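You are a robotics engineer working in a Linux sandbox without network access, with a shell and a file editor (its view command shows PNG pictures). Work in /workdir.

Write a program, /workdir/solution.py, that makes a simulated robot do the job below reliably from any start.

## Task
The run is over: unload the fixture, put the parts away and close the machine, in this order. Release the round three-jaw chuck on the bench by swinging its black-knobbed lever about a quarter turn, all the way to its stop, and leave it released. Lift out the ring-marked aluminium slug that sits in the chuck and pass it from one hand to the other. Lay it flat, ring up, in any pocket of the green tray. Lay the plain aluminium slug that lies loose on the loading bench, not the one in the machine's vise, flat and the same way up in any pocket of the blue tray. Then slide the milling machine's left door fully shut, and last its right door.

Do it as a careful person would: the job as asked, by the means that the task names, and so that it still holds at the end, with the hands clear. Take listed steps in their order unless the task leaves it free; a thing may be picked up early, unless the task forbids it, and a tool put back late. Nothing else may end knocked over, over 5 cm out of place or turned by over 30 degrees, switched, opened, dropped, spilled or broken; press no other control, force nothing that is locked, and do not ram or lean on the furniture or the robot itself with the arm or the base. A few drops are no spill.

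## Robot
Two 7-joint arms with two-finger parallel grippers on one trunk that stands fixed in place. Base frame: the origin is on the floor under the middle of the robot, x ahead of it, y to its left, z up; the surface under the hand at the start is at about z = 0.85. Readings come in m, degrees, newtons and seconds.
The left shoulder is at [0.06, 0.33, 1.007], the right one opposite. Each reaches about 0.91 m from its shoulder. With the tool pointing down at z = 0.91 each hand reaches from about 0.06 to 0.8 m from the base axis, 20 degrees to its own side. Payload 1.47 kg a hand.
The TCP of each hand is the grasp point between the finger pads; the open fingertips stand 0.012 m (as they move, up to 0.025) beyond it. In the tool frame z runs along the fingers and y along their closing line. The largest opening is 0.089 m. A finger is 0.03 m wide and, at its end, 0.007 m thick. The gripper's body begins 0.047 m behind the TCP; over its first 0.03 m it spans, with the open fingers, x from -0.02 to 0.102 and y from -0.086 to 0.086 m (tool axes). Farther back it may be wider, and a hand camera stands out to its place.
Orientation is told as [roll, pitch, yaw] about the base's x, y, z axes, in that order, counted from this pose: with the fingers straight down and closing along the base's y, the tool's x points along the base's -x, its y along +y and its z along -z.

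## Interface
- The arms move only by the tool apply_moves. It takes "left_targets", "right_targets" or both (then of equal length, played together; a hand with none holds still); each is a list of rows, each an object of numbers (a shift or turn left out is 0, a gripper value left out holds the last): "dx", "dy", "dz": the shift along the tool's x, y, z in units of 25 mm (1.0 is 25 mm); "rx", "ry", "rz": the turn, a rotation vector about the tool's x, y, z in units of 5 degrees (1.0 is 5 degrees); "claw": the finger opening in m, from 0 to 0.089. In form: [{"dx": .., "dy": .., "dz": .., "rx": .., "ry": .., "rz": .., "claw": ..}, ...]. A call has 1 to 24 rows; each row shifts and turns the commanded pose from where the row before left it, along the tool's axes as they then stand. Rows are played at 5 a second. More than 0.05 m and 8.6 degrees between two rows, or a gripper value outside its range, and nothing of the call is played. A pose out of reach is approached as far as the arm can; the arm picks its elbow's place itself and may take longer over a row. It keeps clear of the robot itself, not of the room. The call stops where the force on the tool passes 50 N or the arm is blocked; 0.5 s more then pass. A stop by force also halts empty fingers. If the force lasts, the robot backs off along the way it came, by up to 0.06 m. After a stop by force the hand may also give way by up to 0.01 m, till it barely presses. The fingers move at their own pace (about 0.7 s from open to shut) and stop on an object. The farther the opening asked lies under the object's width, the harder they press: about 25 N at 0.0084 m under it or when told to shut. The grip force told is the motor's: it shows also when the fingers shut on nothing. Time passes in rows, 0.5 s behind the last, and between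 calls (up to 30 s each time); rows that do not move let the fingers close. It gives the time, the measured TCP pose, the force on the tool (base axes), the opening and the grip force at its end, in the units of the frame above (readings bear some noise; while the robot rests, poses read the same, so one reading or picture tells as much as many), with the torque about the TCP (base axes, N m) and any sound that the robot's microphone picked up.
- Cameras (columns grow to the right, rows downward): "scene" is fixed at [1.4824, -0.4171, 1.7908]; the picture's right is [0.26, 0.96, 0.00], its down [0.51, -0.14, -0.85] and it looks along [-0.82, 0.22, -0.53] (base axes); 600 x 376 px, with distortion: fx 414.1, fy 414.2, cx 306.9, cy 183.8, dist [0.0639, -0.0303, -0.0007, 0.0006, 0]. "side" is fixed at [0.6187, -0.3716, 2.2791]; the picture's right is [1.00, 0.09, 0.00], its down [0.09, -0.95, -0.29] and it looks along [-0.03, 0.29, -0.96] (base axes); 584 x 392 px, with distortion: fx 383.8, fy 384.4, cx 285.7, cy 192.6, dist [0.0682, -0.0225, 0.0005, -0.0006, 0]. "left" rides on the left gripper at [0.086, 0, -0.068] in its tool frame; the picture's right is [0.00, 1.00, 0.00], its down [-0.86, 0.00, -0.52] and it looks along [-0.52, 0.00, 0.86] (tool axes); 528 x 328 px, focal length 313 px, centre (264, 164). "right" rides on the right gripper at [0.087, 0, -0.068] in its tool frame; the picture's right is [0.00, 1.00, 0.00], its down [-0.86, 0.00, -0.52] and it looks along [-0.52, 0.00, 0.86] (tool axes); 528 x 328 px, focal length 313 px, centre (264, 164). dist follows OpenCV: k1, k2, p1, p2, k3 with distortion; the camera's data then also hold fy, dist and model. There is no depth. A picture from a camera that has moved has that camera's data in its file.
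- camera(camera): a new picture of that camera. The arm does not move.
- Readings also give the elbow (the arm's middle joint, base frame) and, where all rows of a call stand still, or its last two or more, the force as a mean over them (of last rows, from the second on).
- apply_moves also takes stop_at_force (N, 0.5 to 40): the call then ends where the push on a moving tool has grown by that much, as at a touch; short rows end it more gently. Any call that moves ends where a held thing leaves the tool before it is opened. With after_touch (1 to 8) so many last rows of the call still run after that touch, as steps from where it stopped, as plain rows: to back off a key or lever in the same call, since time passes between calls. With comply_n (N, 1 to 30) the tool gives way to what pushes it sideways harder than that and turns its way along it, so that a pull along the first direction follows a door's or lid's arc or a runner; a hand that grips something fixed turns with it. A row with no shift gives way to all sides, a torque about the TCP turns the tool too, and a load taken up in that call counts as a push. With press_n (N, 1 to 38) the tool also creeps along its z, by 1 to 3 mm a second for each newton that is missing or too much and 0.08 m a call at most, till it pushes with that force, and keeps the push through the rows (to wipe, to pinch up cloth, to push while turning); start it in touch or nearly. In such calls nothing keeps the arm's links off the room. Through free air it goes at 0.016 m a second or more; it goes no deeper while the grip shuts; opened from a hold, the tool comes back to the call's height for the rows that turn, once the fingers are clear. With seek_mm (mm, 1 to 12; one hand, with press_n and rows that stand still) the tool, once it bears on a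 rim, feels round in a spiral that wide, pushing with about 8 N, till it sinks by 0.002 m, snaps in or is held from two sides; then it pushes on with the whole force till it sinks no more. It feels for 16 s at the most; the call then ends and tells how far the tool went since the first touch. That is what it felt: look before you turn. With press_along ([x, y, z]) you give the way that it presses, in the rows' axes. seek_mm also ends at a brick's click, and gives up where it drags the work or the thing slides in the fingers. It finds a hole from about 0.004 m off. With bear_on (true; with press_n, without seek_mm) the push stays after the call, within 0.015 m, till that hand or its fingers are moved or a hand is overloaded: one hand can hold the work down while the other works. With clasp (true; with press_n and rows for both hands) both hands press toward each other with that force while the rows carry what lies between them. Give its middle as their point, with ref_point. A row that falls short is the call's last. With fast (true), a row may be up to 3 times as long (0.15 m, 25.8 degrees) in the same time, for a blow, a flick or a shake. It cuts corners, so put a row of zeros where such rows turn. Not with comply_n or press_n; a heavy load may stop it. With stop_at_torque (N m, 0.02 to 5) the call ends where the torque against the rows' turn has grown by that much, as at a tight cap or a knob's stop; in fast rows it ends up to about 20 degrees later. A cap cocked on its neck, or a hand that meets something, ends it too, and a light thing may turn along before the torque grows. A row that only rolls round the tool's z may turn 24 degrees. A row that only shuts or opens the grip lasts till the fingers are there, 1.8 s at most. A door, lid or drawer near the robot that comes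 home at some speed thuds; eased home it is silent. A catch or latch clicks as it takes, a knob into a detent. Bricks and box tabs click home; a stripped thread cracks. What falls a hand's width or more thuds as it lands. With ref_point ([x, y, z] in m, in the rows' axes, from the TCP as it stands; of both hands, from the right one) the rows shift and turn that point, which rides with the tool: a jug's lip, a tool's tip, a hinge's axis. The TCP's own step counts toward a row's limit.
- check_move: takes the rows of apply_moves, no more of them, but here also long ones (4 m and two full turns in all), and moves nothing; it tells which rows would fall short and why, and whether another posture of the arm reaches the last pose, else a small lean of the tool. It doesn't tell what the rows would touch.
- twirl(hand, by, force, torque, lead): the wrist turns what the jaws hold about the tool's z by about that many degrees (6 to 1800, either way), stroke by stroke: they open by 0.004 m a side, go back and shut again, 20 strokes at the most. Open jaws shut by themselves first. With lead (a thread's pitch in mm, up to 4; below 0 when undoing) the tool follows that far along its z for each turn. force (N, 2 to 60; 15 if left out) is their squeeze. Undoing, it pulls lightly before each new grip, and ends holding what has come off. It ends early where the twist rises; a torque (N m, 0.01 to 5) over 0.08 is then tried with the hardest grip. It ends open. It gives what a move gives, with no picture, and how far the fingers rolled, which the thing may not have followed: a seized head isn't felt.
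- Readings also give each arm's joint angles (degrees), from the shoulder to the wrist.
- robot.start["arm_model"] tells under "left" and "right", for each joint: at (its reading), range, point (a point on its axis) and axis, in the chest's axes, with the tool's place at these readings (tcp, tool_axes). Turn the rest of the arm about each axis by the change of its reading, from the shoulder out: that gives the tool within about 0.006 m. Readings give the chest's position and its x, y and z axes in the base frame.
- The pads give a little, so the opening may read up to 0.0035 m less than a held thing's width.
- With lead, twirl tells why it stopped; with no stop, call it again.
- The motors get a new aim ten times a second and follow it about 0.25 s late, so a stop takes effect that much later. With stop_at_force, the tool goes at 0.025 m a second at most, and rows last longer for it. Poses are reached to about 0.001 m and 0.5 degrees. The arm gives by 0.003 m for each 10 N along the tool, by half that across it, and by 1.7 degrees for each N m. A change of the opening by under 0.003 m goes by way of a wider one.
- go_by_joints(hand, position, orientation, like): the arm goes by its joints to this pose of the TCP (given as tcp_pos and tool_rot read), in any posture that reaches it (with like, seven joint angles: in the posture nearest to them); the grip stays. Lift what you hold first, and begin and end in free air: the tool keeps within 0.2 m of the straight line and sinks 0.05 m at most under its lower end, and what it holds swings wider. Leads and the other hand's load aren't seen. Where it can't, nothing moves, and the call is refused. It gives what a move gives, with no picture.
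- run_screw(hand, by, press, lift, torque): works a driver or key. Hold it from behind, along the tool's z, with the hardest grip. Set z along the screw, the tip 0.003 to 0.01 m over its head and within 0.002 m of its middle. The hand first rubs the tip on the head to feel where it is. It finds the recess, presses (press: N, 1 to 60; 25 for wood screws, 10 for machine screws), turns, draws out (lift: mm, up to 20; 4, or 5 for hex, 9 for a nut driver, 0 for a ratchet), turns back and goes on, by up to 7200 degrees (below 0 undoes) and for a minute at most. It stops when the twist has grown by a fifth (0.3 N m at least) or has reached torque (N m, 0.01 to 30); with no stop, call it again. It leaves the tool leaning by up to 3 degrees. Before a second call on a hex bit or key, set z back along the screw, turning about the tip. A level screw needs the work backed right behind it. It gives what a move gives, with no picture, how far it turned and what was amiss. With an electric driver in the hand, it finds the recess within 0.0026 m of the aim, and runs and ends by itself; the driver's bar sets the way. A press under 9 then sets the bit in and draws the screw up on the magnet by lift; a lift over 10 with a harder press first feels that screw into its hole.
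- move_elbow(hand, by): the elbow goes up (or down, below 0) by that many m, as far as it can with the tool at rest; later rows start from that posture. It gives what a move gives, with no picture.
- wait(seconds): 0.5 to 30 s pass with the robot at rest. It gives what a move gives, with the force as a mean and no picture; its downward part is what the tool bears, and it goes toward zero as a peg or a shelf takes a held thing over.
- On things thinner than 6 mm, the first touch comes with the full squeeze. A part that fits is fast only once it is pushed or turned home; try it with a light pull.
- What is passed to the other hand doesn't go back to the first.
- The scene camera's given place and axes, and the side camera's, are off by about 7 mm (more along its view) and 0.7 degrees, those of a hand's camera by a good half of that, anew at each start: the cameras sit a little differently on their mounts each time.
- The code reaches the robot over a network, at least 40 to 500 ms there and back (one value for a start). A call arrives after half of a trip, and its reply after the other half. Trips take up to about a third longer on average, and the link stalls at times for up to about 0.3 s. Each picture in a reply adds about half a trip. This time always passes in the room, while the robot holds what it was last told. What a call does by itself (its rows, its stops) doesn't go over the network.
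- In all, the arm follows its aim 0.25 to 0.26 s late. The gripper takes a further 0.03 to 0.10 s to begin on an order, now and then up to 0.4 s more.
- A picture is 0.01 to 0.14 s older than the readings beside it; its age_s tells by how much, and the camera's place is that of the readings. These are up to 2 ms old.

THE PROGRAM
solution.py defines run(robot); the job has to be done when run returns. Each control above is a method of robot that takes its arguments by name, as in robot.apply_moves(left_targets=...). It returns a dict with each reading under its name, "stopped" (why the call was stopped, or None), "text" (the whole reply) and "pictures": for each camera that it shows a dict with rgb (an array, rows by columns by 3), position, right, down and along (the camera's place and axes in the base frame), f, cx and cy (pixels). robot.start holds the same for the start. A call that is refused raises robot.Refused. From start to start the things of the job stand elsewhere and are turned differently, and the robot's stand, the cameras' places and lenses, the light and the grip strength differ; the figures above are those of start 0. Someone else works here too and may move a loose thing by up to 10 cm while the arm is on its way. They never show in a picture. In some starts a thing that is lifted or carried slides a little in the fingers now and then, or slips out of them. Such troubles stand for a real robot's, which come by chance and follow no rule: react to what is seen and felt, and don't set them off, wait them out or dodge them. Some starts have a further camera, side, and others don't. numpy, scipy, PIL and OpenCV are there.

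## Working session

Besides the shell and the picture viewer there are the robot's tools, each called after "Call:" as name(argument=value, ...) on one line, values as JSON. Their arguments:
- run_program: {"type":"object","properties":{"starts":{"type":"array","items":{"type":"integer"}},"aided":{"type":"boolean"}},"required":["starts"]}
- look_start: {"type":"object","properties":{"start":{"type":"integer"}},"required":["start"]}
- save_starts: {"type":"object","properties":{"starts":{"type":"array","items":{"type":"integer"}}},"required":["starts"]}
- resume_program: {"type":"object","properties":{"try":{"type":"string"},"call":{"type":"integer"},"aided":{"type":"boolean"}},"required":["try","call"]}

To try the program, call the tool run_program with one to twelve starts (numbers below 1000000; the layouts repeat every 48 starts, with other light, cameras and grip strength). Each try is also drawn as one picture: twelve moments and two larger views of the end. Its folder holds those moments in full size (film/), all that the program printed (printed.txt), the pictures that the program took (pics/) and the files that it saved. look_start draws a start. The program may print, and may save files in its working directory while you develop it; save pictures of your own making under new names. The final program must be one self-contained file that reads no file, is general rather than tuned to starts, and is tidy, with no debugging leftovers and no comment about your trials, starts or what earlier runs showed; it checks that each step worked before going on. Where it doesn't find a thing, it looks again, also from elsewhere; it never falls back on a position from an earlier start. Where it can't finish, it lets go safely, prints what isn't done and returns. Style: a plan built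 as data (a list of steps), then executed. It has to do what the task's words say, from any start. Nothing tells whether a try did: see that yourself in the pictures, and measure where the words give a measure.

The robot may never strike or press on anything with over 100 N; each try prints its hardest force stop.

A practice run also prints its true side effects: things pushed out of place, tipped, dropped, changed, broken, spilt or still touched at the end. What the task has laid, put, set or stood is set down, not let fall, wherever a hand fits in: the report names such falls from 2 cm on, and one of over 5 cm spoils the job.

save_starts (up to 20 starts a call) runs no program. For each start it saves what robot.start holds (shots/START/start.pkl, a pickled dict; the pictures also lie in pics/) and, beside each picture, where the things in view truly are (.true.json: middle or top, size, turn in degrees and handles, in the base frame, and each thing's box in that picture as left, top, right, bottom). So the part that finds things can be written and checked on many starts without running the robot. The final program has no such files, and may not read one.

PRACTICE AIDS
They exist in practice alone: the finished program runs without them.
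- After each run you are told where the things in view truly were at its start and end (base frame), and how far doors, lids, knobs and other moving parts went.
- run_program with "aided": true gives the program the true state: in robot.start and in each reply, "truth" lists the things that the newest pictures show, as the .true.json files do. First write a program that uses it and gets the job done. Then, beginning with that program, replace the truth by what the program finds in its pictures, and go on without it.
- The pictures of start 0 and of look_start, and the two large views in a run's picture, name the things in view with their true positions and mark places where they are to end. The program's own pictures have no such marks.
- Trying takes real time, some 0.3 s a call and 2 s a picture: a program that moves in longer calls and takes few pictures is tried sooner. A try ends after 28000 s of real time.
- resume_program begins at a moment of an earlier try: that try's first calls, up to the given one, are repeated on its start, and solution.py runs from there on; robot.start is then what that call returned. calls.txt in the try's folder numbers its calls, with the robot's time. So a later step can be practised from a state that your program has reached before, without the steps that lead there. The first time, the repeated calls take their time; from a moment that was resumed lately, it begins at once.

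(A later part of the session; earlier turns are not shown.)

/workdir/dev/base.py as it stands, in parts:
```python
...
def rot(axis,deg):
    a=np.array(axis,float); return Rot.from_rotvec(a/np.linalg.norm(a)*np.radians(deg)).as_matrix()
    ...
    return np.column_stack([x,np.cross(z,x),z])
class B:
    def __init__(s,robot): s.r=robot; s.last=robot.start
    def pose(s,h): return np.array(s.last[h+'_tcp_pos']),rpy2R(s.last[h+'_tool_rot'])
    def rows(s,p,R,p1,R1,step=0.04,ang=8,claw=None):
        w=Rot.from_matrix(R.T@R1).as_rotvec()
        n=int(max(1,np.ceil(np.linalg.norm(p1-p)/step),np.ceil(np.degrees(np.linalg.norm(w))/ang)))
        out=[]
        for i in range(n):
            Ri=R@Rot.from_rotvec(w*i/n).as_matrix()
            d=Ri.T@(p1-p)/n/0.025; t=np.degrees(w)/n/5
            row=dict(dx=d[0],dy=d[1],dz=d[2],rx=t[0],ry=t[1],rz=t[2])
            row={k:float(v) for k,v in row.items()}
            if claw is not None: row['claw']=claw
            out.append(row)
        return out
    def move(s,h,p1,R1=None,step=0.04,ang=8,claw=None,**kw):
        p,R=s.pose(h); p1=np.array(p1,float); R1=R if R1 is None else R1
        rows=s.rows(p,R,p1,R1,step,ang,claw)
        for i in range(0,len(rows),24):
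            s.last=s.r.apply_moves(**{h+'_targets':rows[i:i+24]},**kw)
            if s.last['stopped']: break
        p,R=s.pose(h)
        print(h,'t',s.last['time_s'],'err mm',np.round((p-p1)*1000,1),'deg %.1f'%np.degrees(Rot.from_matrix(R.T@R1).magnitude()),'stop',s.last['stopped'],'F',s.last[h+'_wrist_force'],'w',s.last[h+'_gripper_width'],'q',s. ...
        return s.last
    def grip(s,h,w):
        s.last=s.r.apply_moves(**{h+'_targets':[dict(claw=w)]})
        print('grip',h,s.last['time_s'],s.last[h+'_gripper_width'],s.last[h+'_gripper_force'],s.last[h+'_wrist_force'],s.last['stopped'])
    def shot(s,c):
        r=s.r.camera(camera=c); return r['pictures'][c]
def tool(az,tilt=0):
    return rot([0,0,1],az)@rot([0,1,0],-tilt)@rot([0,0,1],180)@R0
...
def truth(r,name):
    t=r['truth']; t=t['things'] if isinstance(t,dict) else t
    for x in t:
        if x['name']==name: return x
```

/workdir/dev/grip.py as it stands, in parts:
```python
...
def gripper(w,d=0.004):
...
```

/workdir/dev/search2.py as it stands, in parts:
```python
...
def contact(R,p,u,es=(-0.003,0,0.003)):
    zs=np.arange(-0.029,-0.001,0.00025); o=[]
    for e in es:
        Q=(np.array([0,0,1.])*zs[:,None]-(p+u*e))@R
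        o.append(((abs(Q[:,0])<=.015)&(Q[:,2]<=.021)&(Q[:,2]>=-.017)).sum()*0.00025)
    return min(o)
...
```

```bash
cd /workdir; cat > dev/search3.py <<'EOF'
from dev.grip import *
from dev.search2 import pose,contact
GL=gripper(0.058); GLo=gripper(0.072); GR=gripper(0.078); GRc=gripper(0.058)
J=np.vstack([np.vstack([box([0.046,0,-0.020],(0.009,0.006,0.010),d=0.002),box([0.0625,0,-0.025],(0.0075,0.006,0.005),d=0.002)])@rot([0,0,1],a).T for a in (0,120,240)])
TJ=cKDTree(J)
def setdown(RR,pR,u):
    best=None
    ax=np.cross(u,[0,0,1.])
    G=GRc@RR.T+pR; pad=GRc[:,2]>-0.02
    for d in range(10,45,1):
        M=rot(ax,d); assert (M@u)[2]>0
        z=(G@M.T)[:,2]; c=(M@[0,0,-0.015])[2]; low=c-0.029*np.sin(np.radians(d))-0.015*np.cos(np.radians(d))
        floor=min(low,z[pad].min()-0.002,z[~pad].min()-0.008)
        fall=c-floor-0.015
        if best is None or fall<best[0]: best=(fall,d,low-floor)
    return best
for a,dep,hl in ((0,0.024,0.006),(20,0.024,0.006),(25,0.025,0.004),(30,0.025,0.004),(-20,0.024,0.006),(-30,0.025,0.004),(40,0.026,0.006)):
    RL,pL,u=pose(0,a,dep,hl)
    A=GL@RL.T+pL; T=cKDTree(A); To=cKDTree(GLo@RL.T+pL)
    print('left',a,dep,hl,'contact %.3f jaws %.4f'%(contact(RL,pL,u),min(TJ.query(A)[0].min(),TJ.query(GLo@RL.T+pL)[0].min())),np.round(pL,4))
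    for b,depR in ((85,0.031),(90,0.030),(90,0.034),(95,0.032),(95,0.036),(100,0.036)):
        line=''
        for g in (80,90,95,100,110):
            RR,pR,u=pose(g,b,depR,0.012)
            d=min(T.query(GR@RR.T+pR,distance_upper_bound=0.02)[0].min(),T.query(GRc@RR.T+pR,distance_upper_bound=0.02)[0].min(),To.query(GRc@RR.T+pR,distance_upper_bound=0.02)[0].min())
            line+=' %4.1f'%(d*1000)
        print('   ',b,depR,line,'contact %.3f'%contact(RR,pR,u),np.round(setdown(RR,pR,u),4),'z %.4f'%pR[2])
EOF
time python3 -m dev.search3
```

```text
left 0 0.024 0.006 contact 0.023 jaws 0.0044 [ 0.006  0.    -0.003]
    85 0.031   4.5  5.1  5.2  2.1  0.5 contact 0.028 [8.6e-03 1.9e+01 0.0e+00] z -0.0142
    90 0.03   5.3  6.0  5.3  2.3  0.5 contact 0.028 [1.01e-02 2.30e+01 0.00e+00] z -0.0150
    90 0.034   3.4  4.1  4.2  2.3  0.5 contact 0.025 [1.05e-02 2.40e+01 0.00e+00] z -0.0190
    95 0.032   7.6  8.1  5.3  2.3  0.5 contact 0.028 [1.15e-02 2.70e+01 0.00e+00] z -0.0156
    95 0.036   5.9  6.8  5.3  2.3  0.5 contact 0.026 [1.19e-02 2.80e+01 0.00e+00] z -0.0196
    100 0.036  10.3  8.1  5.2  2.4  0.5 contact 0.028 [1.31e-02 3.20e+01 0.00e+00] z -0.0183
left 20 0.024 0.006 contact 0.017 jaws 0.0007 [0.006  0.     0.0009]
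    85 0.031   2.4  4.2  4.0  1.8  0.9 contact 0.028 [8.6e-03 1.9e+01 0.0e+00] z -0.0142
    90 0.03   2.7  7.1  4.4  1.9  1.1 contact 0.028 [1.01e-02 2.30e+01 0.00e+00] z -0.0150
    90 0.034   1.0  7.5  5.7  3.0  1.2 contact 0.025 [1.05e-02 2.40e+01 0.00e+00] z -0.0190
    95 0.032   5.3  7.8  5.3  2.1  0.4 contact 0.028 [1.15e-02 2.70e+01 0.00e+00] z -0.0156
    95 0.036   3.5  9.1  6.7  3.5  0.3 contact 0.026 [1.19e-02 2.80e+01 0.00e+00] z -0.0196
    100 0.036   7.7  9.1  6.5  3.8  0.7 contact 0.028 [1.31e-02 3.20e+01 0.00e+00] z -0.0183
left 25 0.025 0.004 contact 0.018 jaws 0.0007 [0.004  0.     0.0004]
    85 0.031   2.0  2.3  4.4  2.5  1.1 contact 0.028 [8.6e-03 1.9e+01 0.0e+00] z -0.0142
    90 0.03   3.3  7.0  5.6  2.8  0.7 contact 0.028 [1.01e-02 2.30e+01 0.00e+00] z -0.0150
    90 0.034   1.3  9.7  7.1  4.5  0.6 contact 0.025 [1.05e-02 2.40e+01 0.00e+00] z -0.0190
    95 0.032   4.7  8.8  6.3  3.4  0.6 contact 0.028 [1.15e-02 2.70e+01 0.00e+00] z -0.0156
    95 0.036   4.0 10.5  8.0  5.1  1.3 contact 0.026 [1.19e-02 2.80e+01 0.00e+00] z -0.0196
    100 0.036   4.8 10.6  8.0  5.4  1.6 contact 0.028 [1.31e-02 3.20e+01 0.00e+00] z -0.0183
left 30 0.025 0.004 contact 0.018 jaws 0.0004 [0.004  0.     0.0007]
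    85 0.031   2.4  2.6  4.0  1.9  0.5 contact 0.028 [8.6e-03 1.9e+01 0.0e+00] z -0.0142
    90 0.03   3.5  6.0  4.6  2.4  0.7 contact 0.028 [1.01e-02 2.30e+01 0.00e+00] z -0.0150
    90 0.034   1.9  9.2  6.6  4.1  1.0 contact 0.025 [1.05e-02 2.40e+01 0.00e+00] z -0.0190
    95 0.032   3.5  8.0  6.1  3.0  0.4 contact 0.028 [1.15e-02 2.70e+01 0.00e+00] z -0.0156
    95 0.036   3.5  9.4  7.9  5.0  1.1 contact 0.026 [1.19e-02 2.80e+01 0.00e+00] z -0.0196
    100 0.036   3.5  9.4  7.8  5.3  1.5 contact 0.028 [1.31e-02 3.20e+01 0.00e+00] z -0.0183
left -20 0.024 0.006 contact 0.017 jaws 0.0007 [0.006  0.     0.0009]
    85 0.031   2.4  4.2  4.0  1.8  0.9 contact 0.028 [8.6e-03 1.9e+01 0.0e+00] z -0.0142
    90 0.03   2.7  7.1  4.4  1.9  1.1 contact 0.028 [1.01e-02 2.30e+01 0.00e+00] z -0.0150
    90 0.034   1.0  7.5  5.7  3.0  1.2 contact 0.025 [1.05e-02 2.40e+01 0.00e+00] z -0.0190
    95 0.032   5.3  7.8  5.3  2.1  0.4 contact 0.028 [1.15e-02 2.70e+01 0.00e+00] z -0.0156
    95 0.036   3.5  9.1  6.7  3.5  0.3 contact 0.026 [1.19e-02 2.80e+01 0.00e+00] z -0.0196
    100 0.036   7.7  9.1  6.5  3.8  0.7 contact 0.028 [1.31e-02 3.20e+01 0.00e+00] z -0.0183
left -30 0.025 0.004 contact 0.018 jaws 0.0004 [0.004  0.     0.0007]
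    85 0.031   2.4  2.6  4.0  1.9  0.5 contact 0.028 [8.6e-03 1.9e+01 0.0e+00] z -0.0142
    90 0.03   3.5  6.0  4.6  2.4  0.7 contact 0.028 [1.01e-02 2.30e+01 0.00e+00] z -0.0150
    90 0.034   1.9  9.2  6.6  4.1  1.0 contact 0.025 [1.05e-02 2.40e+01 0.00e+00] z -0.0190
    95 0.032   3.5  8.0  6.1  3.0  0.4 contact 0.028 [1.15e-02 2.70e+01 0.00e+00] z -0.0156
    95 0.036   3.5  9.4  7.9  5.0  1.1 contact 0.026 [1.19e-02 2.80e+01 0.00e+00] z -0.0196
    100 0.036   3.5  9.4  7.8  5.3  1.5 contact 0.028 [1.31e-02 3.20e+01 0.00e+00] z -0.0183
left 40 0.026 0.006 contact 0.019 jaws 0.0008 [ 0.006   0.     -0.0003]
    85 0.031   1.5  1.8  1.3  0.4  0.5 contact 0.028 [8.6e-03 1.9e+01 0.0e+00] z -0.0142
    90 0.03   1.0  3.0  1.5  0.9  0.5 contact 0.028 [1.01e-02 2.30e+01 0.00e+00] z -0.0150
    90 0.034   3.2  5.1  3.0  1.6  0.8 contact 0.025 [1.05e-02 2.40e+01 0.00e+00] z -0.0190
    95 0.032   4.0  4.0  2.4  0.3  0.5 contact 0.028 [1.15e-02 2.70e+01 0.00e+00] z -0.0156
    95 0.036   4.0  6.3  4.8  2.0  0.7 contact 0.026 [1.19e-02 2.80e+01 0.00e+00] z -0.0196
    100 0.036   4.1  6.4  4.6  2.5  1.1 contact 0.028 [1.31e-02 3.20e+01 0.00e+00] z -0.0183
real	0m7.223s
user	0m7.130s
sys	0m0.128s
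```

```bash
cd /workdir; sed -i "s/^        print(h,'t',s.last\['time_s'\]/        if s.verbose: print(h,'t',s.last['time_s']/; s/^class B:/class B:\n    verbose=True/; s/^        print('grip',h/        if s.verbose: print('grip',h/" dev/base.py; cat dev/base.py > solution.py; cat >> solution.py <<'EOF'
import json
def run(robot):
    b=B(robot); b.verbose=False; st=robot.start
    log=open('log.txt','w')
    N='round aluminium slug'
    seen={}
    def note(r,tag):
        t=r['truth']; t=t['things'] if isinstance(t,dict) else t
        P,R=b.pose('left'); s=''
        for x in t:
            c=x.get('centre',x.get('top'))
            if x['name']==N: s+=' rel %s abs %s tilt %s'%(np.round((np.array(c)-P)*1000),c,x['tilt'])
            elif x['name'] in seen and np.linalg.norm(np.array(c)-seen[x['name']])>0.003: s+=' MOVED %s %s->%s'%(x['name'],seen[x['name']],c)
            seen[x['name']]=c
        L=b.last
        print(tag,L['time_s'],'w',L['left_gripper_width'],L['left_gripper_force'],'Fz',L['left_wrist_force'][2],s,L['stopped'] or '',[l for l in L['text'].split('\n') if 'sound' in l or 'heard' in l],file=log)
    note(st,'start')
    b.move('right',[0.35,-0.3,1.25])
    b.move('left',[0.36,0.3,1.2],tool(-90)); r=robot.camera(camera='left'); note(r,'look')
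    c=np.array(truth(r,N)['centre'])
    note(b.move('left',[c[0],c[1],1.0],tool(-60)),'over'); r=robot.camera(camera='left'); note(r,'look')
    c=np.array(truth(r,N)['centre'])
    note(b.move('left',[c[0],c[1],0.93]),'low'); c=np.array(truth(b.last,N)['centre'])
    note(b.move('left',[c[0],c[1],0.93]),'low')
    note(b.move('left',[c[0],c[1],0.886],step=0.015),'down')
    b.grip('left',0.0); note(b.last,'grip')
    for p in ([c[0],c[1],0.92],[c[0],c[1],0.97],[0.42,0.3,0.97],[0.42,0.15,0.97],[0.42,0.0,0.97],[0.42,0.2,0.97],[0.42,0.4,0.97],[0.42,0.2,0.97],[c[0],c[1],0.97],[c[0],c[1],0.90]):
        note(b.move('left',p,step=0.02),'carry')
    note(b.move('left',[c[0],c[1],0.875],step=0.005,stop_at_force=5),'put')
    b.grip('left',0.08); note(b.last,'open')
    b.move('left',[c[0],c[1],1.0]); r=robot.camera(camera='left'); note(r,'end')
    log.close()
EOF
```

```text
(no output)
```

Call:
run_program(starts=[2,3,4,5,6,7,8,9], aided=true)

```text
start 2: the program ran to its end; ended at 39 s after 23 calls; force stops 0; side effects: none; picture: runs/007_start2/film.png
truly, at the start (base frame, m): chuck lever middle [0.539, 0.401, 0.896], turned to 90.3 degrees (shut 0.0, open 100.0); ring-marked aluminium slug middle [0.64, 0.46, 0.918], turned -90.0 degrees; done tray top [0.332, -0.103, 0.855], turned 160.0 degrees; round aluminium slug middle [0.343, 0.476, 0.865], turned -108.0 degrees; raw tray top [0.337, 0.171, 0.855], turned 15.0 degrees; left sliding door middle [0.969, 0.641, 1.372], slid to 0.353 (shut 0.0, open 0.353); right sliding door middle [0.969, -0.476, 1.372], slid to 0.353 (shut 0.0, open 0.353)
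truly, at the end (base frame, m): chuck lever middle [0.539, 0.401, 0.896], turned to 90.3 degrees (shut 0.0, open 100.0); ring-marked aluminium slug middle [0.64, 0.46, 0.918], turned -90.0 degrees; done tray top [0.332, -0.103, 0.855], turned 160.0 degrees; round aluminium slug middle [0.342, 0.477, 0.865], turned -109.0 degrees; raw tray top [0.337, 0.171, 0.855], turned 15.0 degrees; left sliding door middle [0.969, 0.641, 1.372], slid to 0.353 (shut 0.0, open 0.353); right sliding door middle [0.969, -0.476, 1.372], slid to 0.353 (shut 0.0, open 0.353); tool drawer middle [0.401, 0.51, 0.721], slid to 0.0 (shut 0.0, open 0.38); left chuck jaw middle [0.618, 0.498, 0.911], slid to 0.0079 (shut 0.0, open 0.01); right chuck jaw middle [0.618, 0.422, 0.911], slid to 0.0079 (shut 0.0, open 0.01); blue parts tray middle [0.337, 0.171, 0.859], turned 15.0 degrees; oilstone middle [0.555, 0.25, 0.862], turned -15.0 degrees; rear chuck jaw middle [0.684, 0.46, 0.911], slid to 0.0079 (shut 0.0, open 0.01); scrap tin middle [0.56, 0.76, 0.88], turned -90.0 degrees; aluminium offcut middle [0.542, 0.77, 0.861], turned -90.0 degrees; aluminium offcut middle [0.578, 0.771, 0.859], turned -90.0 degrees
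truly, parts that move: chuck lever turns from 0 (shut) to 100 (open) degrees: 90.3 at the start, 90.3 to 90.3 on the way, 90.3 at the end; left sliding door slides from 0 (shut) to 353 (open) mm: 353 at the start, 353 to 353 on the way, 353 at the end; right sliding door slides from 0 (shut) to 353 (open) mm: 353 at the start, 353 to 353 on the way, 353 at the end; right chuck jaw slides from 0 (shut) to 10 (open) mm: 7.9 at the start, 7.9 to 7.9 on the way, 7.9 at the end; left chuck jaw slides from 0 (shut) to 10 (open) mm: 7.9 at the start, 7.9 to 7.9 on the way, 7.9 at the end; tool drawer slides from 0 (shut) to 380 (open) mm: 0 at the start, 0 to 0 on the way, 0 at the end; rear chuck jaw slides from 0 (shut) to 10 (open) mm: 7.9 at the start, 7.9 to 7.9 on the way, 7.9 at the end; clamp drawer slides from 0 (shut) to 380 (open) mm: 0 at the start, 0 to 0 on the way, 0 at the end

start 3: the program ran to its end; ended at 42 s after 23 calls; force stops 0; side effects: none; picture: runs/007_start3/film.png
truly, at the start (base frame, m): chuck lever middle [0.539, 0.301, 0.896], turned to 90.3 degrees (shut 0.0, open 100.0); ring-marked aluminium slug middle [0.64, 0.36, 0.918], turned -90.0 degrees; done tray top [0.332, -0.347, 0.855], turned -49.0 degrees; round aluminium slug middle [0.485, 0.417, 0.865], turned -99.0 degrees; raw tray top [0.363, 0.129, 0.855], turned 116.0 degrees; left sliding door middle [0.969, 0.541, 1.372], slid to 0.353 (shut 0.0, open 0.353); right sliding door middle [0.969, -0.576, 1.372], slid to 0.353 (shut 0.0, open 0.353)
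truly, at the end (base frame, m): chuck lever middle [0.539, 0.301, 0.896], turned to 90.3 degrees (shut 0.0, open 100.0); ring-marked aluminium slug middle [0.64, 0.36, 0.918], turned -90.0 degrees; done tray top [0.332, -0.347, 0.855], turned -49.0 degrees; round aluminium slug middle [0.487, 0.416, 0.865], turned -99.0 degrees; raw tray top [0.363, 0.129, 0.855], turned 116.0 degrees; left sliding door middle [0.969, 0.541, 1.372], slid to 0.353 (shut 0.0, open 0.353); right sliding door middle [0.969, -0.576, 1.372], slid to 0.353 (shut 0.0, open 0.353); left chuck jaw middle [0.618, 0.398, 0.911], slid to 0.0079 (shut 0.0, open 0.01); right chuck jaw middle [0.618, 0.322, 0.911], slid to 0.0079 (shut 0.0, open 0.01); rear chuck jaw middle [0.684, 0.36, 0.911], slid to 0.0079 (shut 0.0, open 0.01); scrap tin middle [0.56, 0.66, 0.88], turned -90.0 degrees; aluminium offcut middle [0.542, 0.67, 0.861], turned -90.0 degrees; aluminium offcut middle [0.578, 0.671, 0.859], turned -90.0 degrees; oilstone middle [0.555, 0.15, 0.862], turned -15.0 degrees; blue parts tray middle [0.363, 0.129, 0.859], turned 116.0 degrees; spoked aluminium wheel middle [0.755, 0.19, 0.864], turned -80.0 degrees
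truly, parts that move: chuck lever turns from 0 (shut) to 100 (open) degrees: 90.3 at the start, 90.3 to 90.3 on the way, 90.3 at the end; left sliding door slides from 0 (shut) to 353 (open) mm: 353 at the start, 353 to 353 on the way, 353 at the end; right sliding door slides from 0 (shut) to 353 (open) mm: 353 at the start, 353 to 353 on the way, 353 at the end; right chuck jaw slides from 0 (shut) to 10 (open) mm: 7.9 at the start, 7.9 to 7.9 on the way, 7.9 at the end; left chuck jaw slides from 0 (shut) to 10 (open) mm: 7.9 at the start, 7.9 to 7.9 on the way, 7.9 at the end; rear chuck jaw slides from 0 (shut) to 10 (open) mm: 7.9 at the start, 7.9 to 7.9 on the way, 7.9 at the end

start 4: the program ran to its end; ended at 46 s after 23 calls; force stops 0; side effects: none; picture: runs/007_start4/film.png
truly, at the start (base frame, m): chuck lever middle [0.539, 0.301, 0.896], turned to 90.3 degrees (shut 0.0, open 100.0); ring-marked aluminium slug middle [0.64, 0.36, 0.918], turned -90.0 degrees; done tray top [0.349, -0.301, 0.855], turned 81.0 degrees; round aluminium slug middle [0.411, 0.531, 0.865], turned -22.0 degrees; raw tray top [0.332, 0.164, 0.855], turned 49.0 degrees; left sliding door middle [0.969, 0.541, 1.372], slid to 0.353 (shut 0.0, open 0.353); right sliding door middle [0.969, -0.577, 1.372], slid to 0.353 (shut 0.0, open 0.353)
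truly, at the end (base frame, m): chuck lever middle [0.539, 0.301, 0.896], turned to 90.3 degrees (shut 0.0, open 100.0); ring-marked aluminium slug middle [0.64, 0.36, 0.918], turned -90.0 degrees; done tray top [0.349, -0.301, 0.855], turned 81.0 degrees; round aluminium slug middle [0.412, 0.531, 0.865], turned -22.0 degrees; raw tray top [0.332, 0.164, 0.855], turned 49.0 degrees; left sliding door middle [0.969, 0.541, 1.372], slid to 0.353 (shut 0.0, open 0.353); right sliding door middle [0.969, -0.577, 1.372], slid to 0.353 (shut 0.0, open 0.353); scrap tin middle [0.56, 0.66, 0.88], turned -90.0 degrees; aluminium offcut middle [0.542, 0.67, 0.861], turned -90.0 degrees; aluminium offcut middle [0.578, 0.67, 0.859], turned -90.0 degrees; left chuck jaw middle [0.618, 0.398, 0.911], slid to 0.0079 (shut 0.0, open 0.01); right chuck jaw middle [0.618, 0.321, 0.911], slid to 0.0079 (shut 0.0, open 0.01); rear chuck jaw middle [0.684, 0.36, 0.911], slid to 0.0079 (shut 0.0, open 0.01); green parts tray middle [0.349, -0.301, 0.859], turned 81.0 degrees; blue parts tray middle [0.332, 0.164, 0.859], turned 49.0 degrees; gauge plunger knob middle [0.8, 0.64, 1.049], slid to -0.0 (shut 0.0, open 0.015)
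truly, parts that move: chuck lever turns from 0 (shut) to 100 (open) degrees: 90.3 at the start, 90.3 to 90.3 on the way, 90.3 at the end; left sliding door slides from 0 (shut) to 353 (open) mm: 353 at the start, 353 to 353 on the way, 353 at the end; right sliding door slides from 0 (shut) to 353 (open) mm: 353 at the start, 353 to 353 on the way, 353 at the end; right chuck jaw slides from 0 (shut) to 10 (open) mm: 7.9 at the start, 7.9 to 7.9 on the way, 7.9 at the end; left chuck jaw slides from 0 (shut) to 10 (open) mm: 7.9 at the start, 7.9 to 7.9 on the way, 7.9 at the end; rear chuck jaw slides from 0 (shut) to 10 (open) mm: 7.9 at the start, 7.9 to 7.9 on the way, 7.9 at the end; gauge plunger knob slides from 0 (shut) to 15 (open) mm: -0 at the start, -0 to -0 on the way, -0 at the end

start 5: the program ran to its end; ended at 41 s after 23 calls; force stops 0; side effects: none; picture: runs/007_start5/film.png
truly, at the start (base frame, m): chuck lever middle [0.539, 0.301, 0.896], turned to 90.3 degrees (shut 0.0, open 100.0); ring-marked aluminium slug middle [0.64, 0.36, 0.918], turned -90.0 degrees; done tray top [0.347, -0.3, 0.855], turned -21.0 degrees; round aluminium slug middle [0.3, 0.481, 0.865], turned 156.0 degrees; raw tray top [0.409, 0.087, 0.855], turned 87.0 degrees; left sliding door middle [0.969, 0.541, 1.372], slid to 0.353 (shut 0.0, open 0.353); right sliding door middle [0.969, -0.577, 1.372], slid to 0.353 (shut 0.0, open 0.353)
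truly, at the end (base frame, m): chuck lever middle [0.539, 0.301, 0.896], turned to 90.3 degrees (shut 0.0, open 100.0); ring-marked aluminium slug middle [0.64, 0.36, 0.918], turned -90.0 degrees; done tray top [0.347, -0.3, 0.855], turned -21.0 degrees; round aluminium slug middle [0.3, 0.481, 0.865], turned 156.0 degrees; raw tray top [0.409, 0.087, 0.855], turned 87.0 degrees; left sliding door middle [0.969, 0.541, 1.372], slid to 0.353 (shut 0.0, open 0.353); right sliding door middle [0.969, -0.577, 1.372], slid to 0.353 (shut 0.0, open 0.353); aluminium offcut middle [0.542, 0.67, 0.861], turned -90.0 degrees; left chuck jaw middle [0.618, 0.398, 0.911], slid to 0.0079 (shut 0.0, open 0.01); scrap tin middle [0.56, 0.66, 0.88], turned -90.0 degrees; aluminium offcut middle [0.578, 0.67, 0.859], turned -90.0 degrees; right chuck jaw middle [0.618, 0.321, 0.911], slid to 0.0079 (shut 0.0, open 0.01); green parts tray middle [0.347, -0.3, 0.859], turned -21.0 degrees; rear chuck jaw middle [0.684, 0.36, 0.911], slid to 0.0079 (shut 0.0, open 0.01); inspection stamp middle [0.525, -0.25, 0.885], turned -85.0 degrees; blue parts tray middle [0.409, 0.087, 0.859], turned 87.0 degrees
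truly, parts that move: chuck lever turns from 0 (shut) to 100 (open) degrees: 90.3 at the start, 90.3 to 90.3 on the way, 90.3 at the end; left sliding door slides from 0 (shut) to 353 (open) mm: 353 at the start, 353 to 353 on the way, 353 at the end; right sliding door slides from 0 (shut) to 353 (open) mm: 353 at the start, 353 to 353 on the way, 353 at the end; right chuck jaw slides from 0 (shut) to 10 (open) mm: 7.9 at the start, 7.9 to 7.9 on the way, 7.9 at the end; left chuck jaw slides from 0 (shut) to 10 (open) mm: 7.9 at the start, 7.9 to 7.9 on the way, 7.9 at the end; rear chuck jaw slides from 0 (shut) to 10 (open) mm: 7.9 at the start, 7.9 to 7.9 on the way, 7.9 at the end

start 6: the program ran to its end; ended at 40 s after 23 calls; force stops 0; side effects: none; picture: runs/007_start6/film.png
truly, at the start (base frame, m): chuck lever middle [0.539, 0.301, 0.896], turned to 90.3 degrees (shut 0.0, open 100.0); ring-marked aluminium slug middle [0.64, 0.36, 0.918], turned -90.0 degrees; done tray top [0.348, -0.362, 0.855], turned 68.0 degrees; round aluminium slug middle [0.292, 0.281, 0.865], turned -132.0 degrees; raw tray top [0.353, 0.012, 0.855], turned -145.0 degrees; left sliding door middle [0.969, 0.541, 1.372], slid to 0.353 (shut 0.0, open 0.353); right sliding door middle [0.969, -0.576, 1.372], slid to 0.353 (shut 0.0, open 0.353)
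truly, at the end (base frame, m): chuck lever middle [0.539, 0.301, 0.896], turned to 90.3 degrees (shut 0.0, open 100.0); ring-marked aluminium slug middle [0.64, 0.36, 0.918], turned -90.0 degrees; done tray top [0.348, -0.362, 0.855], turned 68.0 degrees; round aluminium slug middle [0.292, 0.28, 0.865], turned -133.0 degrees; raw tray top [0.353, 0.012, 0.855], turned -145.0 degrees; left sliding door middle [0.969, 0.541, 1.372], slid to 0.353 (shut 0.0, open 0.353); right sliding door middle [0.969, -0.576, 1.372], slid to 0.353 (shut 0.0, open 0.353); blue parts tray middle [0.353, 0.012, 0.859], turned -145.0 degrees; oilstone middle [0.555, 0.15, 0.862], turned -15.0 degrees; right chuck jaw middle [0.618, 0.322, 0.911], slid to 0.0079 (shut 0.0, open 0.01); left chuck jaw middle [0.618, 0.398, 0.911], slid to 0.0079 (shut 0.0, open 0.01); sponge middle [0.57, 0.04, 0.866]; green parts tray middle [0.348, -0.362, 0.859], turned 68.0 degrees; rear chuck jaw middle [0.684, 0.36, 0.911], slid to 0.0079 (shut 0.0, open 0.01); inspection stamp middle [0.525, -0.25, 0.885], turned -85.0 degrees; ink pad middle [0.525, -0.36, 0.856], turned -93.0 degrees
truly, parts that move: chuck lever turns from 0 (shut) to 100 (open) degrees: 90.3 at the start, 90.3 to 90.3 on the way, 90.3 at the end; left sliding door slides from 0 (shut) to 353 (open) mm: 353 at the start, 353 to 353 on the way, 353 at the end; right sliding door slides from 0 (shut) to 353 (open) mm: 353 at the start, 353 to 353 on the way, 353 at the end; right chuck jaw slides from 0 (shut) to 10 (open) mm: 7.9 at the start, 7.9 to 7.9 on the way, 7.9 at the end; left chuck jaw slides from 0 (shut) to 10 (open) mm: 7.9 at the start, 7.9 to 7.9 on the way, 7.9 at the end; rear chuck jaw slides from 0 (shut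) to 10 (open) mm: 7.9 at the start, 7.9 to 7.9 on the way, 7.9 at the end

start 7: the program ran to its end; ended at 37 s after 23 calls; force stops 0; side effects: none; picture: runs/007_start7/film.png
truly, at the start (base frame, m): chuck lever middle [0.539, 0.251, 0.896], turned to 90.3 degrees (shut 0.0, open 100.0); ring-marked aluminium slug middle [0.64, 0.31, 0.918], turned -90.0 degrees; done tray top [0.388, -0.302, 0.855], turned -91.0 degrees; round aluminium slug middle [0.351, 0.293, 0.865], turned 67.0 degrees; raw tray top [0.324, 0.004, 0.855], turned 174.0 degrees; left sliding door middle [0.969, 0.491, 1.372], slid to 0.353 (shut 0.0, open 0.353); right sliding door middle [0.969, -0.627, 1.372], slid to 0.353 (shut 0.0, open 0.353)
truly, at the end (base frame, m): chuck lever middle [0.539, 0.251, 0.896], turned to 90.3 degrees (shut 0.0, open 100.0); ring-marked aluminium slug middle [0.64, 0.31, 0.918], turned -90.0 degrees; done tray top [0.388, -0.302, 0.855], turned -91.0 degrees; round aluminium slug middle [0.351, 0.293, 0.865], turned 67.0 degrees; raw tray top [0.324, 0.004, 0.855], turned 174.0 degrees; left sliding door middle [0.969, 0.491, 1.372], slid to 0.353 (shut 0.0, open 0.353); right sliding door middle [0.969, -0.627, 1.372], slid to 0.353 (shut 0.0, open 0.353); right chuck jaw middle [0.618, 0.271, 0.911], slid to 0.0079 (shut 0.0, open 0.01); left chuck jaw middle [0.618, 0.348, 0.911], slid to 0.0079 (shut 0.0, open 0.01); oilstone middle [0.555, 0.1, 0.862], turned -15.0 degrees; blue parts tray middle [0.324, 0.004, 0.859], turned 174.0 degrees; rear chuck jaw middle [0.684, 0.31, 0.911], slid to 0.0079 (shut 0.0, open 0.01); green parts tray middle [0.388, -0.302, 0.859], turned -91.0 degrees; sponge middle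 [0.57, -0.01, 0.866]; scrap tin middle [0.56, 0.61, 0.88], turned -90.0 degrees; aluminium offcut middle [0.542, 0.62, 0.861], turned -90.0 degrees
truly, parts that move: chuck lever turns from 0 (shut) to 100 (open) degrees: 90.3 at the start, 90.3 to 90.3 on the way, 90.3 at the end; left sliding door slides from 0 (shut) to 353 (open) mm: 353 at the start, 353 to 353 on the way, 353 at the end; right sliding door slides from 0 (shut) to 353 (open) mm: 353 at the start, 353 to 353 on the way, 353 at the end; right chuck jaw slides from 0 (shut) to 10 (open) mm: 7.9 at the start, 7.9 to 7.9 on the way, 7.9 at the end; left chuck jaw slides from 0 (shut) to 10 (open) mm: 7.9 at the start, 7.9 to 7.9 on the way, 7.9 at the end; rear chuck jaw slides from 0 (shut) to 10 (open) mm: 7.9 at the start, 7.9 to 7.9 on the way, 7.9 at the end

start 8: the program ran to its end; ended at 45 s after 23 calls; force stops 0; side effects: none; picture: runs/007_start8/film.png
truly, at the start (base frame, m): chuck lever middle [0.539, 0.301, 0.896], turned to 90.3 degrees (shut 0.0, open 100.0); ring-marked aluminium slug middle [0.64, 0.36, 0.918], turned -90.0 degrees; done tray top [0.342, -0.296, 0.855], turned -135.0 degrees; round aluminium slug middle [0.313, 0.327, 0.865], turned 173.0 degrees; raw tray top [0.373, 0.134, 0.855], turned 179.0 degrees; left sliding door middle [0.969, 0.541, 1.372], slid to 0.353 (shut 0.0, open 0.353); right sliding door middle [0.969, -0.577, 1.372], slid to 0.353 (shut 0.0, open 0.353)
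truly, at the end (base frame, m): chuck lever middle [0.539, 0.301, 0.896], turned to 90.3 degrees (shut 0.0, open 100.0); ring-marked aluminium slug middle [0.64, 0.36, 0.918], turned -90.0 degrees; done tray top [0.342, -0.296, 0.855], turned -135.0 degrees; round aluminium slug middle [0.314, 0.326, 0.865], turned 171.0 degrees; raw tray top [0.373, 0.134, 0.855], turned 179.0 degrees; left sliding door middle [0.969, 0.541, 1.372], slid to 0.353 (shut 0.0, open 0.353); right sliding door middle [0.969, -0.577, 1.372], slid to 0.353 (shut 0.0, open 0.353); blue parts tray middle [0.373, 0.134, 0.859], turned 179.0 degrees; tool drawer middle [0.401, 0.41, 0.721], slid to 0.0 (shut 0.0, open 0.38); right chuck jaw middle [0.618, 0.321, 0.911], slid to 0.0079 (shut 0.0, open 0.01); left chuck jaw middle [0.618, 0.398, 0.911], slid to 0.0079 (shut 0.0, open 0.01); oilstone middle [0.555, 0.15, 0.862], turned -15.0 degrees; rear chuck jaw middle [0.684, 0.36, 0.911], slid to 0.0079 (shut 0.0, open 0.01); green parts tray middle [0.342, -0.296, 0.859], turned -135.0 degrees; sponge middle [0.57, 0.04, 0.866]; inspection stamp middle [0.525, -0.25, 0.885], turned -85.0 degrees
truly, parts that move: chuck lever turns from 0 (shut) to 100 (open) degrees: 90.3 at the start, 90.3 to 90.3 on the way, 90.3 at the end; left sliding door slides from 0 (shut) to 353 (open) mm: 353 at the start, 353 to 353 on the way, 353 at the end; right sliding door slides from 0 (shut) to 353 (open) mm: 353 at the start, 353 to 353 on the way, 353 at the end; right chuck jaw slides from 0 (shut) to 10 (open) mm: 7.9 at the start, 7.9 to 7.9 on the way, 7.9 at the end; left chuck jaw slides from 0 (shut) to 10 (open) mm: 7.9 at the start, 7.9 to 7.9 on the way, 7.9 at the end; rear chuck jaw slides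 from 0 (shut) to 10 (open) mm: 7.9 at the start, 7.9 to 7.9 on the way, 7.9 at the end; tool drawer slides from 0 (shut) to 380 (open) mm: 0 at the start, 0 to 0 on the way, 0 at the end; clamp drawer slides from 0 (shut) to 380 (open) mm: 0 at the start, 0 to 0 on the way, 0 at the end

start 9: the program ran to its end; ended at 39 s after 23 calls; force stops 0; side effects: none; picture: runs/007_start9/film.png
truly, at the start (base frame, m): chuck lever middle [0.539, 0.301, 0.896], turned to 90.3 degrees (shut 0.0, open 100.0); ring-marked aluminium slug middle [0.64, 0.36, 0.918], turned -90.0 degrees; done tray top [0.305, -0.296, 0.855], turned 69.0 degrees; round aluminium slug middle [0.353, 0.397, 0.865], turned -17.0 degrees; raw tray top [0.33, 0.119, 0.855], turned -85.0 degrees; left sliding door middle [0.969, 0.541, 1.372], slid to 0.353 (shut 0.0, open 0.353); right sliding door middle [0.969, -0.577, 1.372], slid to 0.353 (shut 0.0, open 0.353)
truly, at the end (base frame, m): chuck lever middle [0.539, 0.301, 0.896], turned to 90.3 degrees (shut 0.0, open 100.0); ring-marked aluminium slug middle [0.64, 0.36, 0.918], turned -90.0 degrees; done tray top [0.305, -0.296, 0.855], turned 69.0 degrees; round aluminium slug middle [0.354, 0.396, 0.865], turned -18.0 degrees; raw tray top [0.33, 0.119, 0.855], turned -85.0 degrees; left sliding door middle [0.969, 0.541, 1.372], slid to 0.353 (shut 0.0, open 0.353); right sliding door middle [0.969, -0.577, 1.372], slid to 0.353 (shut 0.0, open 0.353); left chuck jaw middle [0.618, 0.398, 0.911], slid to 0.0079 (shut 0.0, open 0.01); tool drawer middle [0.401, 0.41, 0.721], slid to 0.0 (shut 0.0, open 0.38); right chuck jaw middle [0.618, 0.321, 0.911], slid to 0.0079 (shut 0.0, open 0.01); blue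 parts tray middle [0.33, 0.119, 0.859], turned -85.0 degrees; rear chuck jaw middle [0.684, 0.36, 0.911], slid to 0.0079 (shut 0.0, open 0.01); oilstone middle [0.555, 0.15, 0.862], turned -15.0 degrees; aluminium offcut middle [0.56, 0.639, 0.858], turned -90.0 degrees; scrap tin middle [0.56, 0.66, 0.88], turned -90.0 degrees; aluminium offcut middle [0.542, 0.67, 0.861], turned -90.0 degrees
truly, parts that move: chuck lever turns from 0 (shut) to 100 (open) degrees: 90.3 at the start, 90.3 to 90.3 on the way, 90.3 at the end; left sliding door slides from 0 (shut) to 353 (open) mm: 353 at the start, 353 to 353 on the way, 353 at the end; right sliding door slides from 0 (shut) to 353 (open) mm: 353 at the start, 353 to 353 on the way, 353 at the end; right chuck jaw slides from 0 (shut) to 10 (open) mm: 7.9 at the start, 7.9 to 7.9 on the way, 7.9 at the end; left chuck jaw slides from 0 (shut) to 10 (open) mm: 7.9 at the start, 7.9 to 7.9 on the way, 7.9 at the end; rear chuck jaw slides from 0 (shut) to 10 (open) mm: 7.9 at the start, 7.9 to 7.9 on the way, 7.9 at the end; tool drawer slides from 0 (shut) to 380 (open) mm: 0 at the start, 0 to 0 on the way, 0 at the end; clamp drawer slides from 0 (shut) to 380 (open) mm: 0 at the start, 0 to 0 on the way, 0 at the end
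```

```bash
cd /workdir; cat runs/007_start2/log.txt | cut -c1-130; for s in 3 4 5 6 7 8 9; do echo $s $(grep -o 'rel \[[^]]*\]' runs/007_start$s/log.txt | tail -14 | head -12 | tr -d ' .' | sed 's/rel//' | tr '\n' ' ') $(grep -c MOVED runs/007_start$s/log.txt) $(grep grip runs/007_start$s/log.txt | cut -c1-28); done
```

```text
start 0.0 w 0.0889 0.0 Fz 1.0  rel [ 119.  247. -450.] abs [0.343, 0.476, 0.865] tilt 0  []
look 5.2 w 0.0889 0.1 Fz 0.4  rel [ -16.  176. -336.] abs [0.343, 0.476, 0.865] tilt 0  []
over 7.6 w 0.0889 0.1 Fz 0.5  rel [  -0.   -1. -135.] abs [0.343, 0.476, 0.865] tilt 0 MOVED aluminium offcut [0.542, 0.77, 0.861]
look 7.6 w 0.0889 0.1 Fz 0.5  rel [  -0.   -1. -135.] abs [0.343, 0.476, 0.865] tilt 0 MOVED aluminium offcut [0.578, 0.771, 0.859
low 8.7 w 0.0889 0.0 Fz -0.4  rel [ -1.   1. -66.] abs [0.343, 0.476, 0.865] tilt 0 MOVED aluminium offcut [0.578, 0.771, 0.859]->
low 9.5 w 0.0889 0.1 Fz -0.6  rel [  0.  -0. -64.] abs [0.343, 0.476, 0.865] tilt 0 MOVED aluminium offcut [0.578, 0.771, 0.859]->
down 10.6 w 0.0889 0.1 Fz -0.7  rel [ -1.   1. -19.] abs [0.343, 0.476, 0.865] tilt 0 MOVED aluminium offcut [0.578, 0.771, 0.859]
grip 12.3 w 0.0579 23.9 Fz 0.2  rel [ -0.   1. -19.] abs [0.344, 0.476, 0.865] tilt 0 MOVED aluminium offcut [0.578, 0.771, 0.859]
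carry 13.3 w 0.0579 24.2 Fz -1.9  rel [ -1.   1. -19.] abs [0.342, 0.478, 0.902] tilt 0 MOVED aluminium offcut [0.578, 0.771, 0.85
carry 14.5 w 0.0579 24.5 Fz -1.7  rel [ -1.   1. -19.] abs [0.342, 0.476, 0.95] tilt 0 MOVED aluminium offcut [0.578, 0.771, 0.859
carry 17.1 w 0.0579 23.9 Fz -2.4  rel [ -1.   1. -19.] abs [0.421, 0.3, 0.952] tilt 0  []
carry 19.2 w 0.0579 23.8 Fz -2.0  rel [ -1.   1. -20.] abs [0.418, 0.152, 0.951] tilt 0  []
carry 21.4 w 0.0579 23.7 Fz -1.5  rel [ -1.   1. -19.] abs [0.421, 0.001, 0.95] tilt 0  []
carry 24.2 w 0.0579 24.4 Fz -1.4  rel [ -0.   1. -20.] abs [0.418, 0.199, 0.948] tilt 0  []
carry 27.0 w 0.0579 23.6 Fz -1.9  rel [ -1.   1. -20.] abs [0.422, 0.403, 0.953] tilt 0  []
carry 29.8 w 0.0579 23.8 Fz -1.8  rel [ -0.   1. -19.] abs [0.419, 0.2, 0.951] tilt 0  []
carry 33.4 w 0.0579 23.7 Fz -2.6  rel [ -1.   1. -19.] abs [0.342, 0.476, 0.949] tilt 0 MOVED aluminium offcut [0.578, 0.771, 0.85
carry 34.7 w 0.0579 23.7 Fz -2.1  rel [ -1.   1. -20.] abs [0.342, 0.479, 0.88] tilt 0 MOVED aluminium offcut [0.578, 0.771, 0.859
put 36.5 w 0.0579 24.4 Fz -2.2  rel [ -1.   1. -19.] abs [0.342, 0.477, 0.865] tilt 0 MOVED aluminium offcut [0.578, 0.771, 0.859]
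open 37.4 w 0.0804 0.0 Fz -0.2  rel [ -1.   1. -19.] abs [0.342, 0.477, 0.865] tilt 0 MOVED aluminium offcut [0.578, 0.771, 0.859]
end 38.6 w 0.0804 0.0 Fz -0.2  rel [   2.    2. -135.] abs [0.342, 0.477, 0.865] tilt 0 MOVED aluminium offcut [0.578, 0.771, 0.85
3 [0-1-20] [1-1-20] [0-0-20] [0-1-20] [0-1-20] [0-1-20] [0-1-20] [-0-0-20] [1-1-20] [0-1-20] [0-1-20] [1-1-20] 14 grip 13.5 w 0.0574 27.2 Fz 0
4 [-10-19] [-00-19] [0-0-20] [-00-19] [-10-20] [-00-20] [-01-19] [00-19] [-01-19] [-0-0-19] [-10-19] [-01-19] 14 grip 15.8 w 0.0578 27.5 Fz 0
5 [10-22] [01-22] [00-22] [0-0-22] [-00-22] [-00-23] [0-0-22] [01-22] [00-22] [00-22] [-00-22] [0-0-22] 14 grip 12.6 w 0.058 27.9 Fz -0
6 [1-0-20] [1-1-20] [0-2-21] [0-1-21] [0-1-20] [1-1-21] [0-1-20] [1-1-21] [0-1-21] [1-1-20] [0-0-20] [1-1-21] 1 grip 13.1 w 0.0576 28.3 Fz 0
7 [1-1-21] [1-1-21] [0-1-21] [0-0-22] [1-1-21] [1-1-21] [1-1-21] [0-1-21] [1-0-21] [0-1-21] [0-1-21] [1-1-21] 3 grip 12.9 w 0.0582 27.7 Fz -
8 [00-20] [-00-20] [-0-1-20] [0-0-20] [-0-0-21] [0-1-20] [-0-0-25] [0-0-26] [0-1-25] [0-0-26] [0-0-26] [1-1-25] 2 grip 15.3 w 0.0578 27.7 Fz 0
9 [1-0-20] [1-1-20] [0-0-21] [1-1-21] [-0-0-20] [0-1-21] [1-0-21] [0-0-21] [1-1-21] [0-0-20] [0-1-20] [0-1-20] 15 grip 12.4 w 0.0578 27.8 Fz -
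```

```bash
cd /workdir; cat dev/base.py > solution.py; cat >> solution.py <<'EOF'
def run(robot):
    b=B(robot); st=robot.start; N='ring-marked aluminium slug'
    L=truth(st,'chuck lever'); piv=np.array(L['pivot']); k=np.array(L['handles'][0])
    b.verbose=False
    b.move('right',[0.35,-0.3,1.2],tool(90))
    b.move('left',[0.4,0.3,1.15],tool(-90))
    b.move('left',k+[0,0,0.06],tool(30),claw=0.05); robot.camera(camera='left')
    b.move('left',k+[0,0,0.012],tool(30),stop_at_force=8)
    b.grip('left',0.027)
    for a in range(195,100,-15):
        r=b.move('left',piv+[0.125*np.cos(np.radians(a)),0.125*np.sin(np.radians(a)),0.065],tool(a-180),step=0.011,stop_at_force=15)
        if r['stopped']: break
    b.grip('left',0.05)
    b.move('left',b.pose('left')[0]+[0,0,0.07])
    b.move('left',piv+[0.006,0,0.13],tool(0),claw=0.085); robot.camera(camera='left')
    b.verbose=True
    b.move('left',piv+[0.006,0,0.080],tool(0),stop_at_force=6)
    b.grip('left',0.0)
    b.move('left',piv+[0.006,0,0.13],step=0.01); r=robot.camera(camera='left'); print(truth(r,N))
    H=np.array([0.67,-0.02,0.96]); T=rot([1,0,0],-30)
    b.move('left',H+T@[0.006,0,0.012],T@tool(0)); r=robot.camera(camera='left'); print(truth(r,N))
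    c=np.array(truth(r,N)['centre'])
    RR=T@tool(98,100); pR=c+T@[0,0,-0.001]-RR[:,2]*0.012
    b.move('right',[0.55,-0.3,1.08],tool(98,40))
    b.move('right',pR-RR[:,2]*0.12,RR,claw=0.08); robot.camera(camera='right')
    b.move('right',pR-RR[:,2]*0.06,RR); robot.camera(camera='right'); robot.camera(camera='left')
    print(robot.check_move(right_targets=[dict(dz=0.4)]*8)['text'])
    b.move('right',pR,RR,stop_at_force=5); robot.camera(camera='right'); robot.camera(camera='left')
    b.grip('right',0.0); print(b.last['left_wrist_force'])
    b.grip('left',0.07); print(b.last['right_wrist_force'])
    P,R=b.pose('left'); b.move('left',P-R[:,2]*0.05,stop_at_force=5);  r=robot.camera(camera='right'); print(truth(r,N))
    b.move('left',[0.55,0.25,1.1],tool(0))
    S=np.array([0.68,-0.12,0])
    b.move('right',S+[0,0,0.90],tool(98,68)); r=robot.camera(camera='right'); print(truth(r,N))
    r=b.move('right',S+[0,0,0.865],stop_at_force=4); print(truth(r,N),b.pose('right')[0])
    robot.camera(camera='right');robot.camera(camera='side')
    b.grip('right',0.075); print(b.last['text'][-200:]); r=robot.camera(camera='right'); print(truth(r,N))
    b.move('right',b.pose('right')[0]+[0,0,0.08]); r=robot.camera(camera='right'); print(truth(r,N))
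    c=np.array(truth(r,N)['centre'])
    b.move('right',c+[0,0,0.1],tool(30,0)); r=robot.camera(camera='right')
EOF
```

```text
(no output)
```

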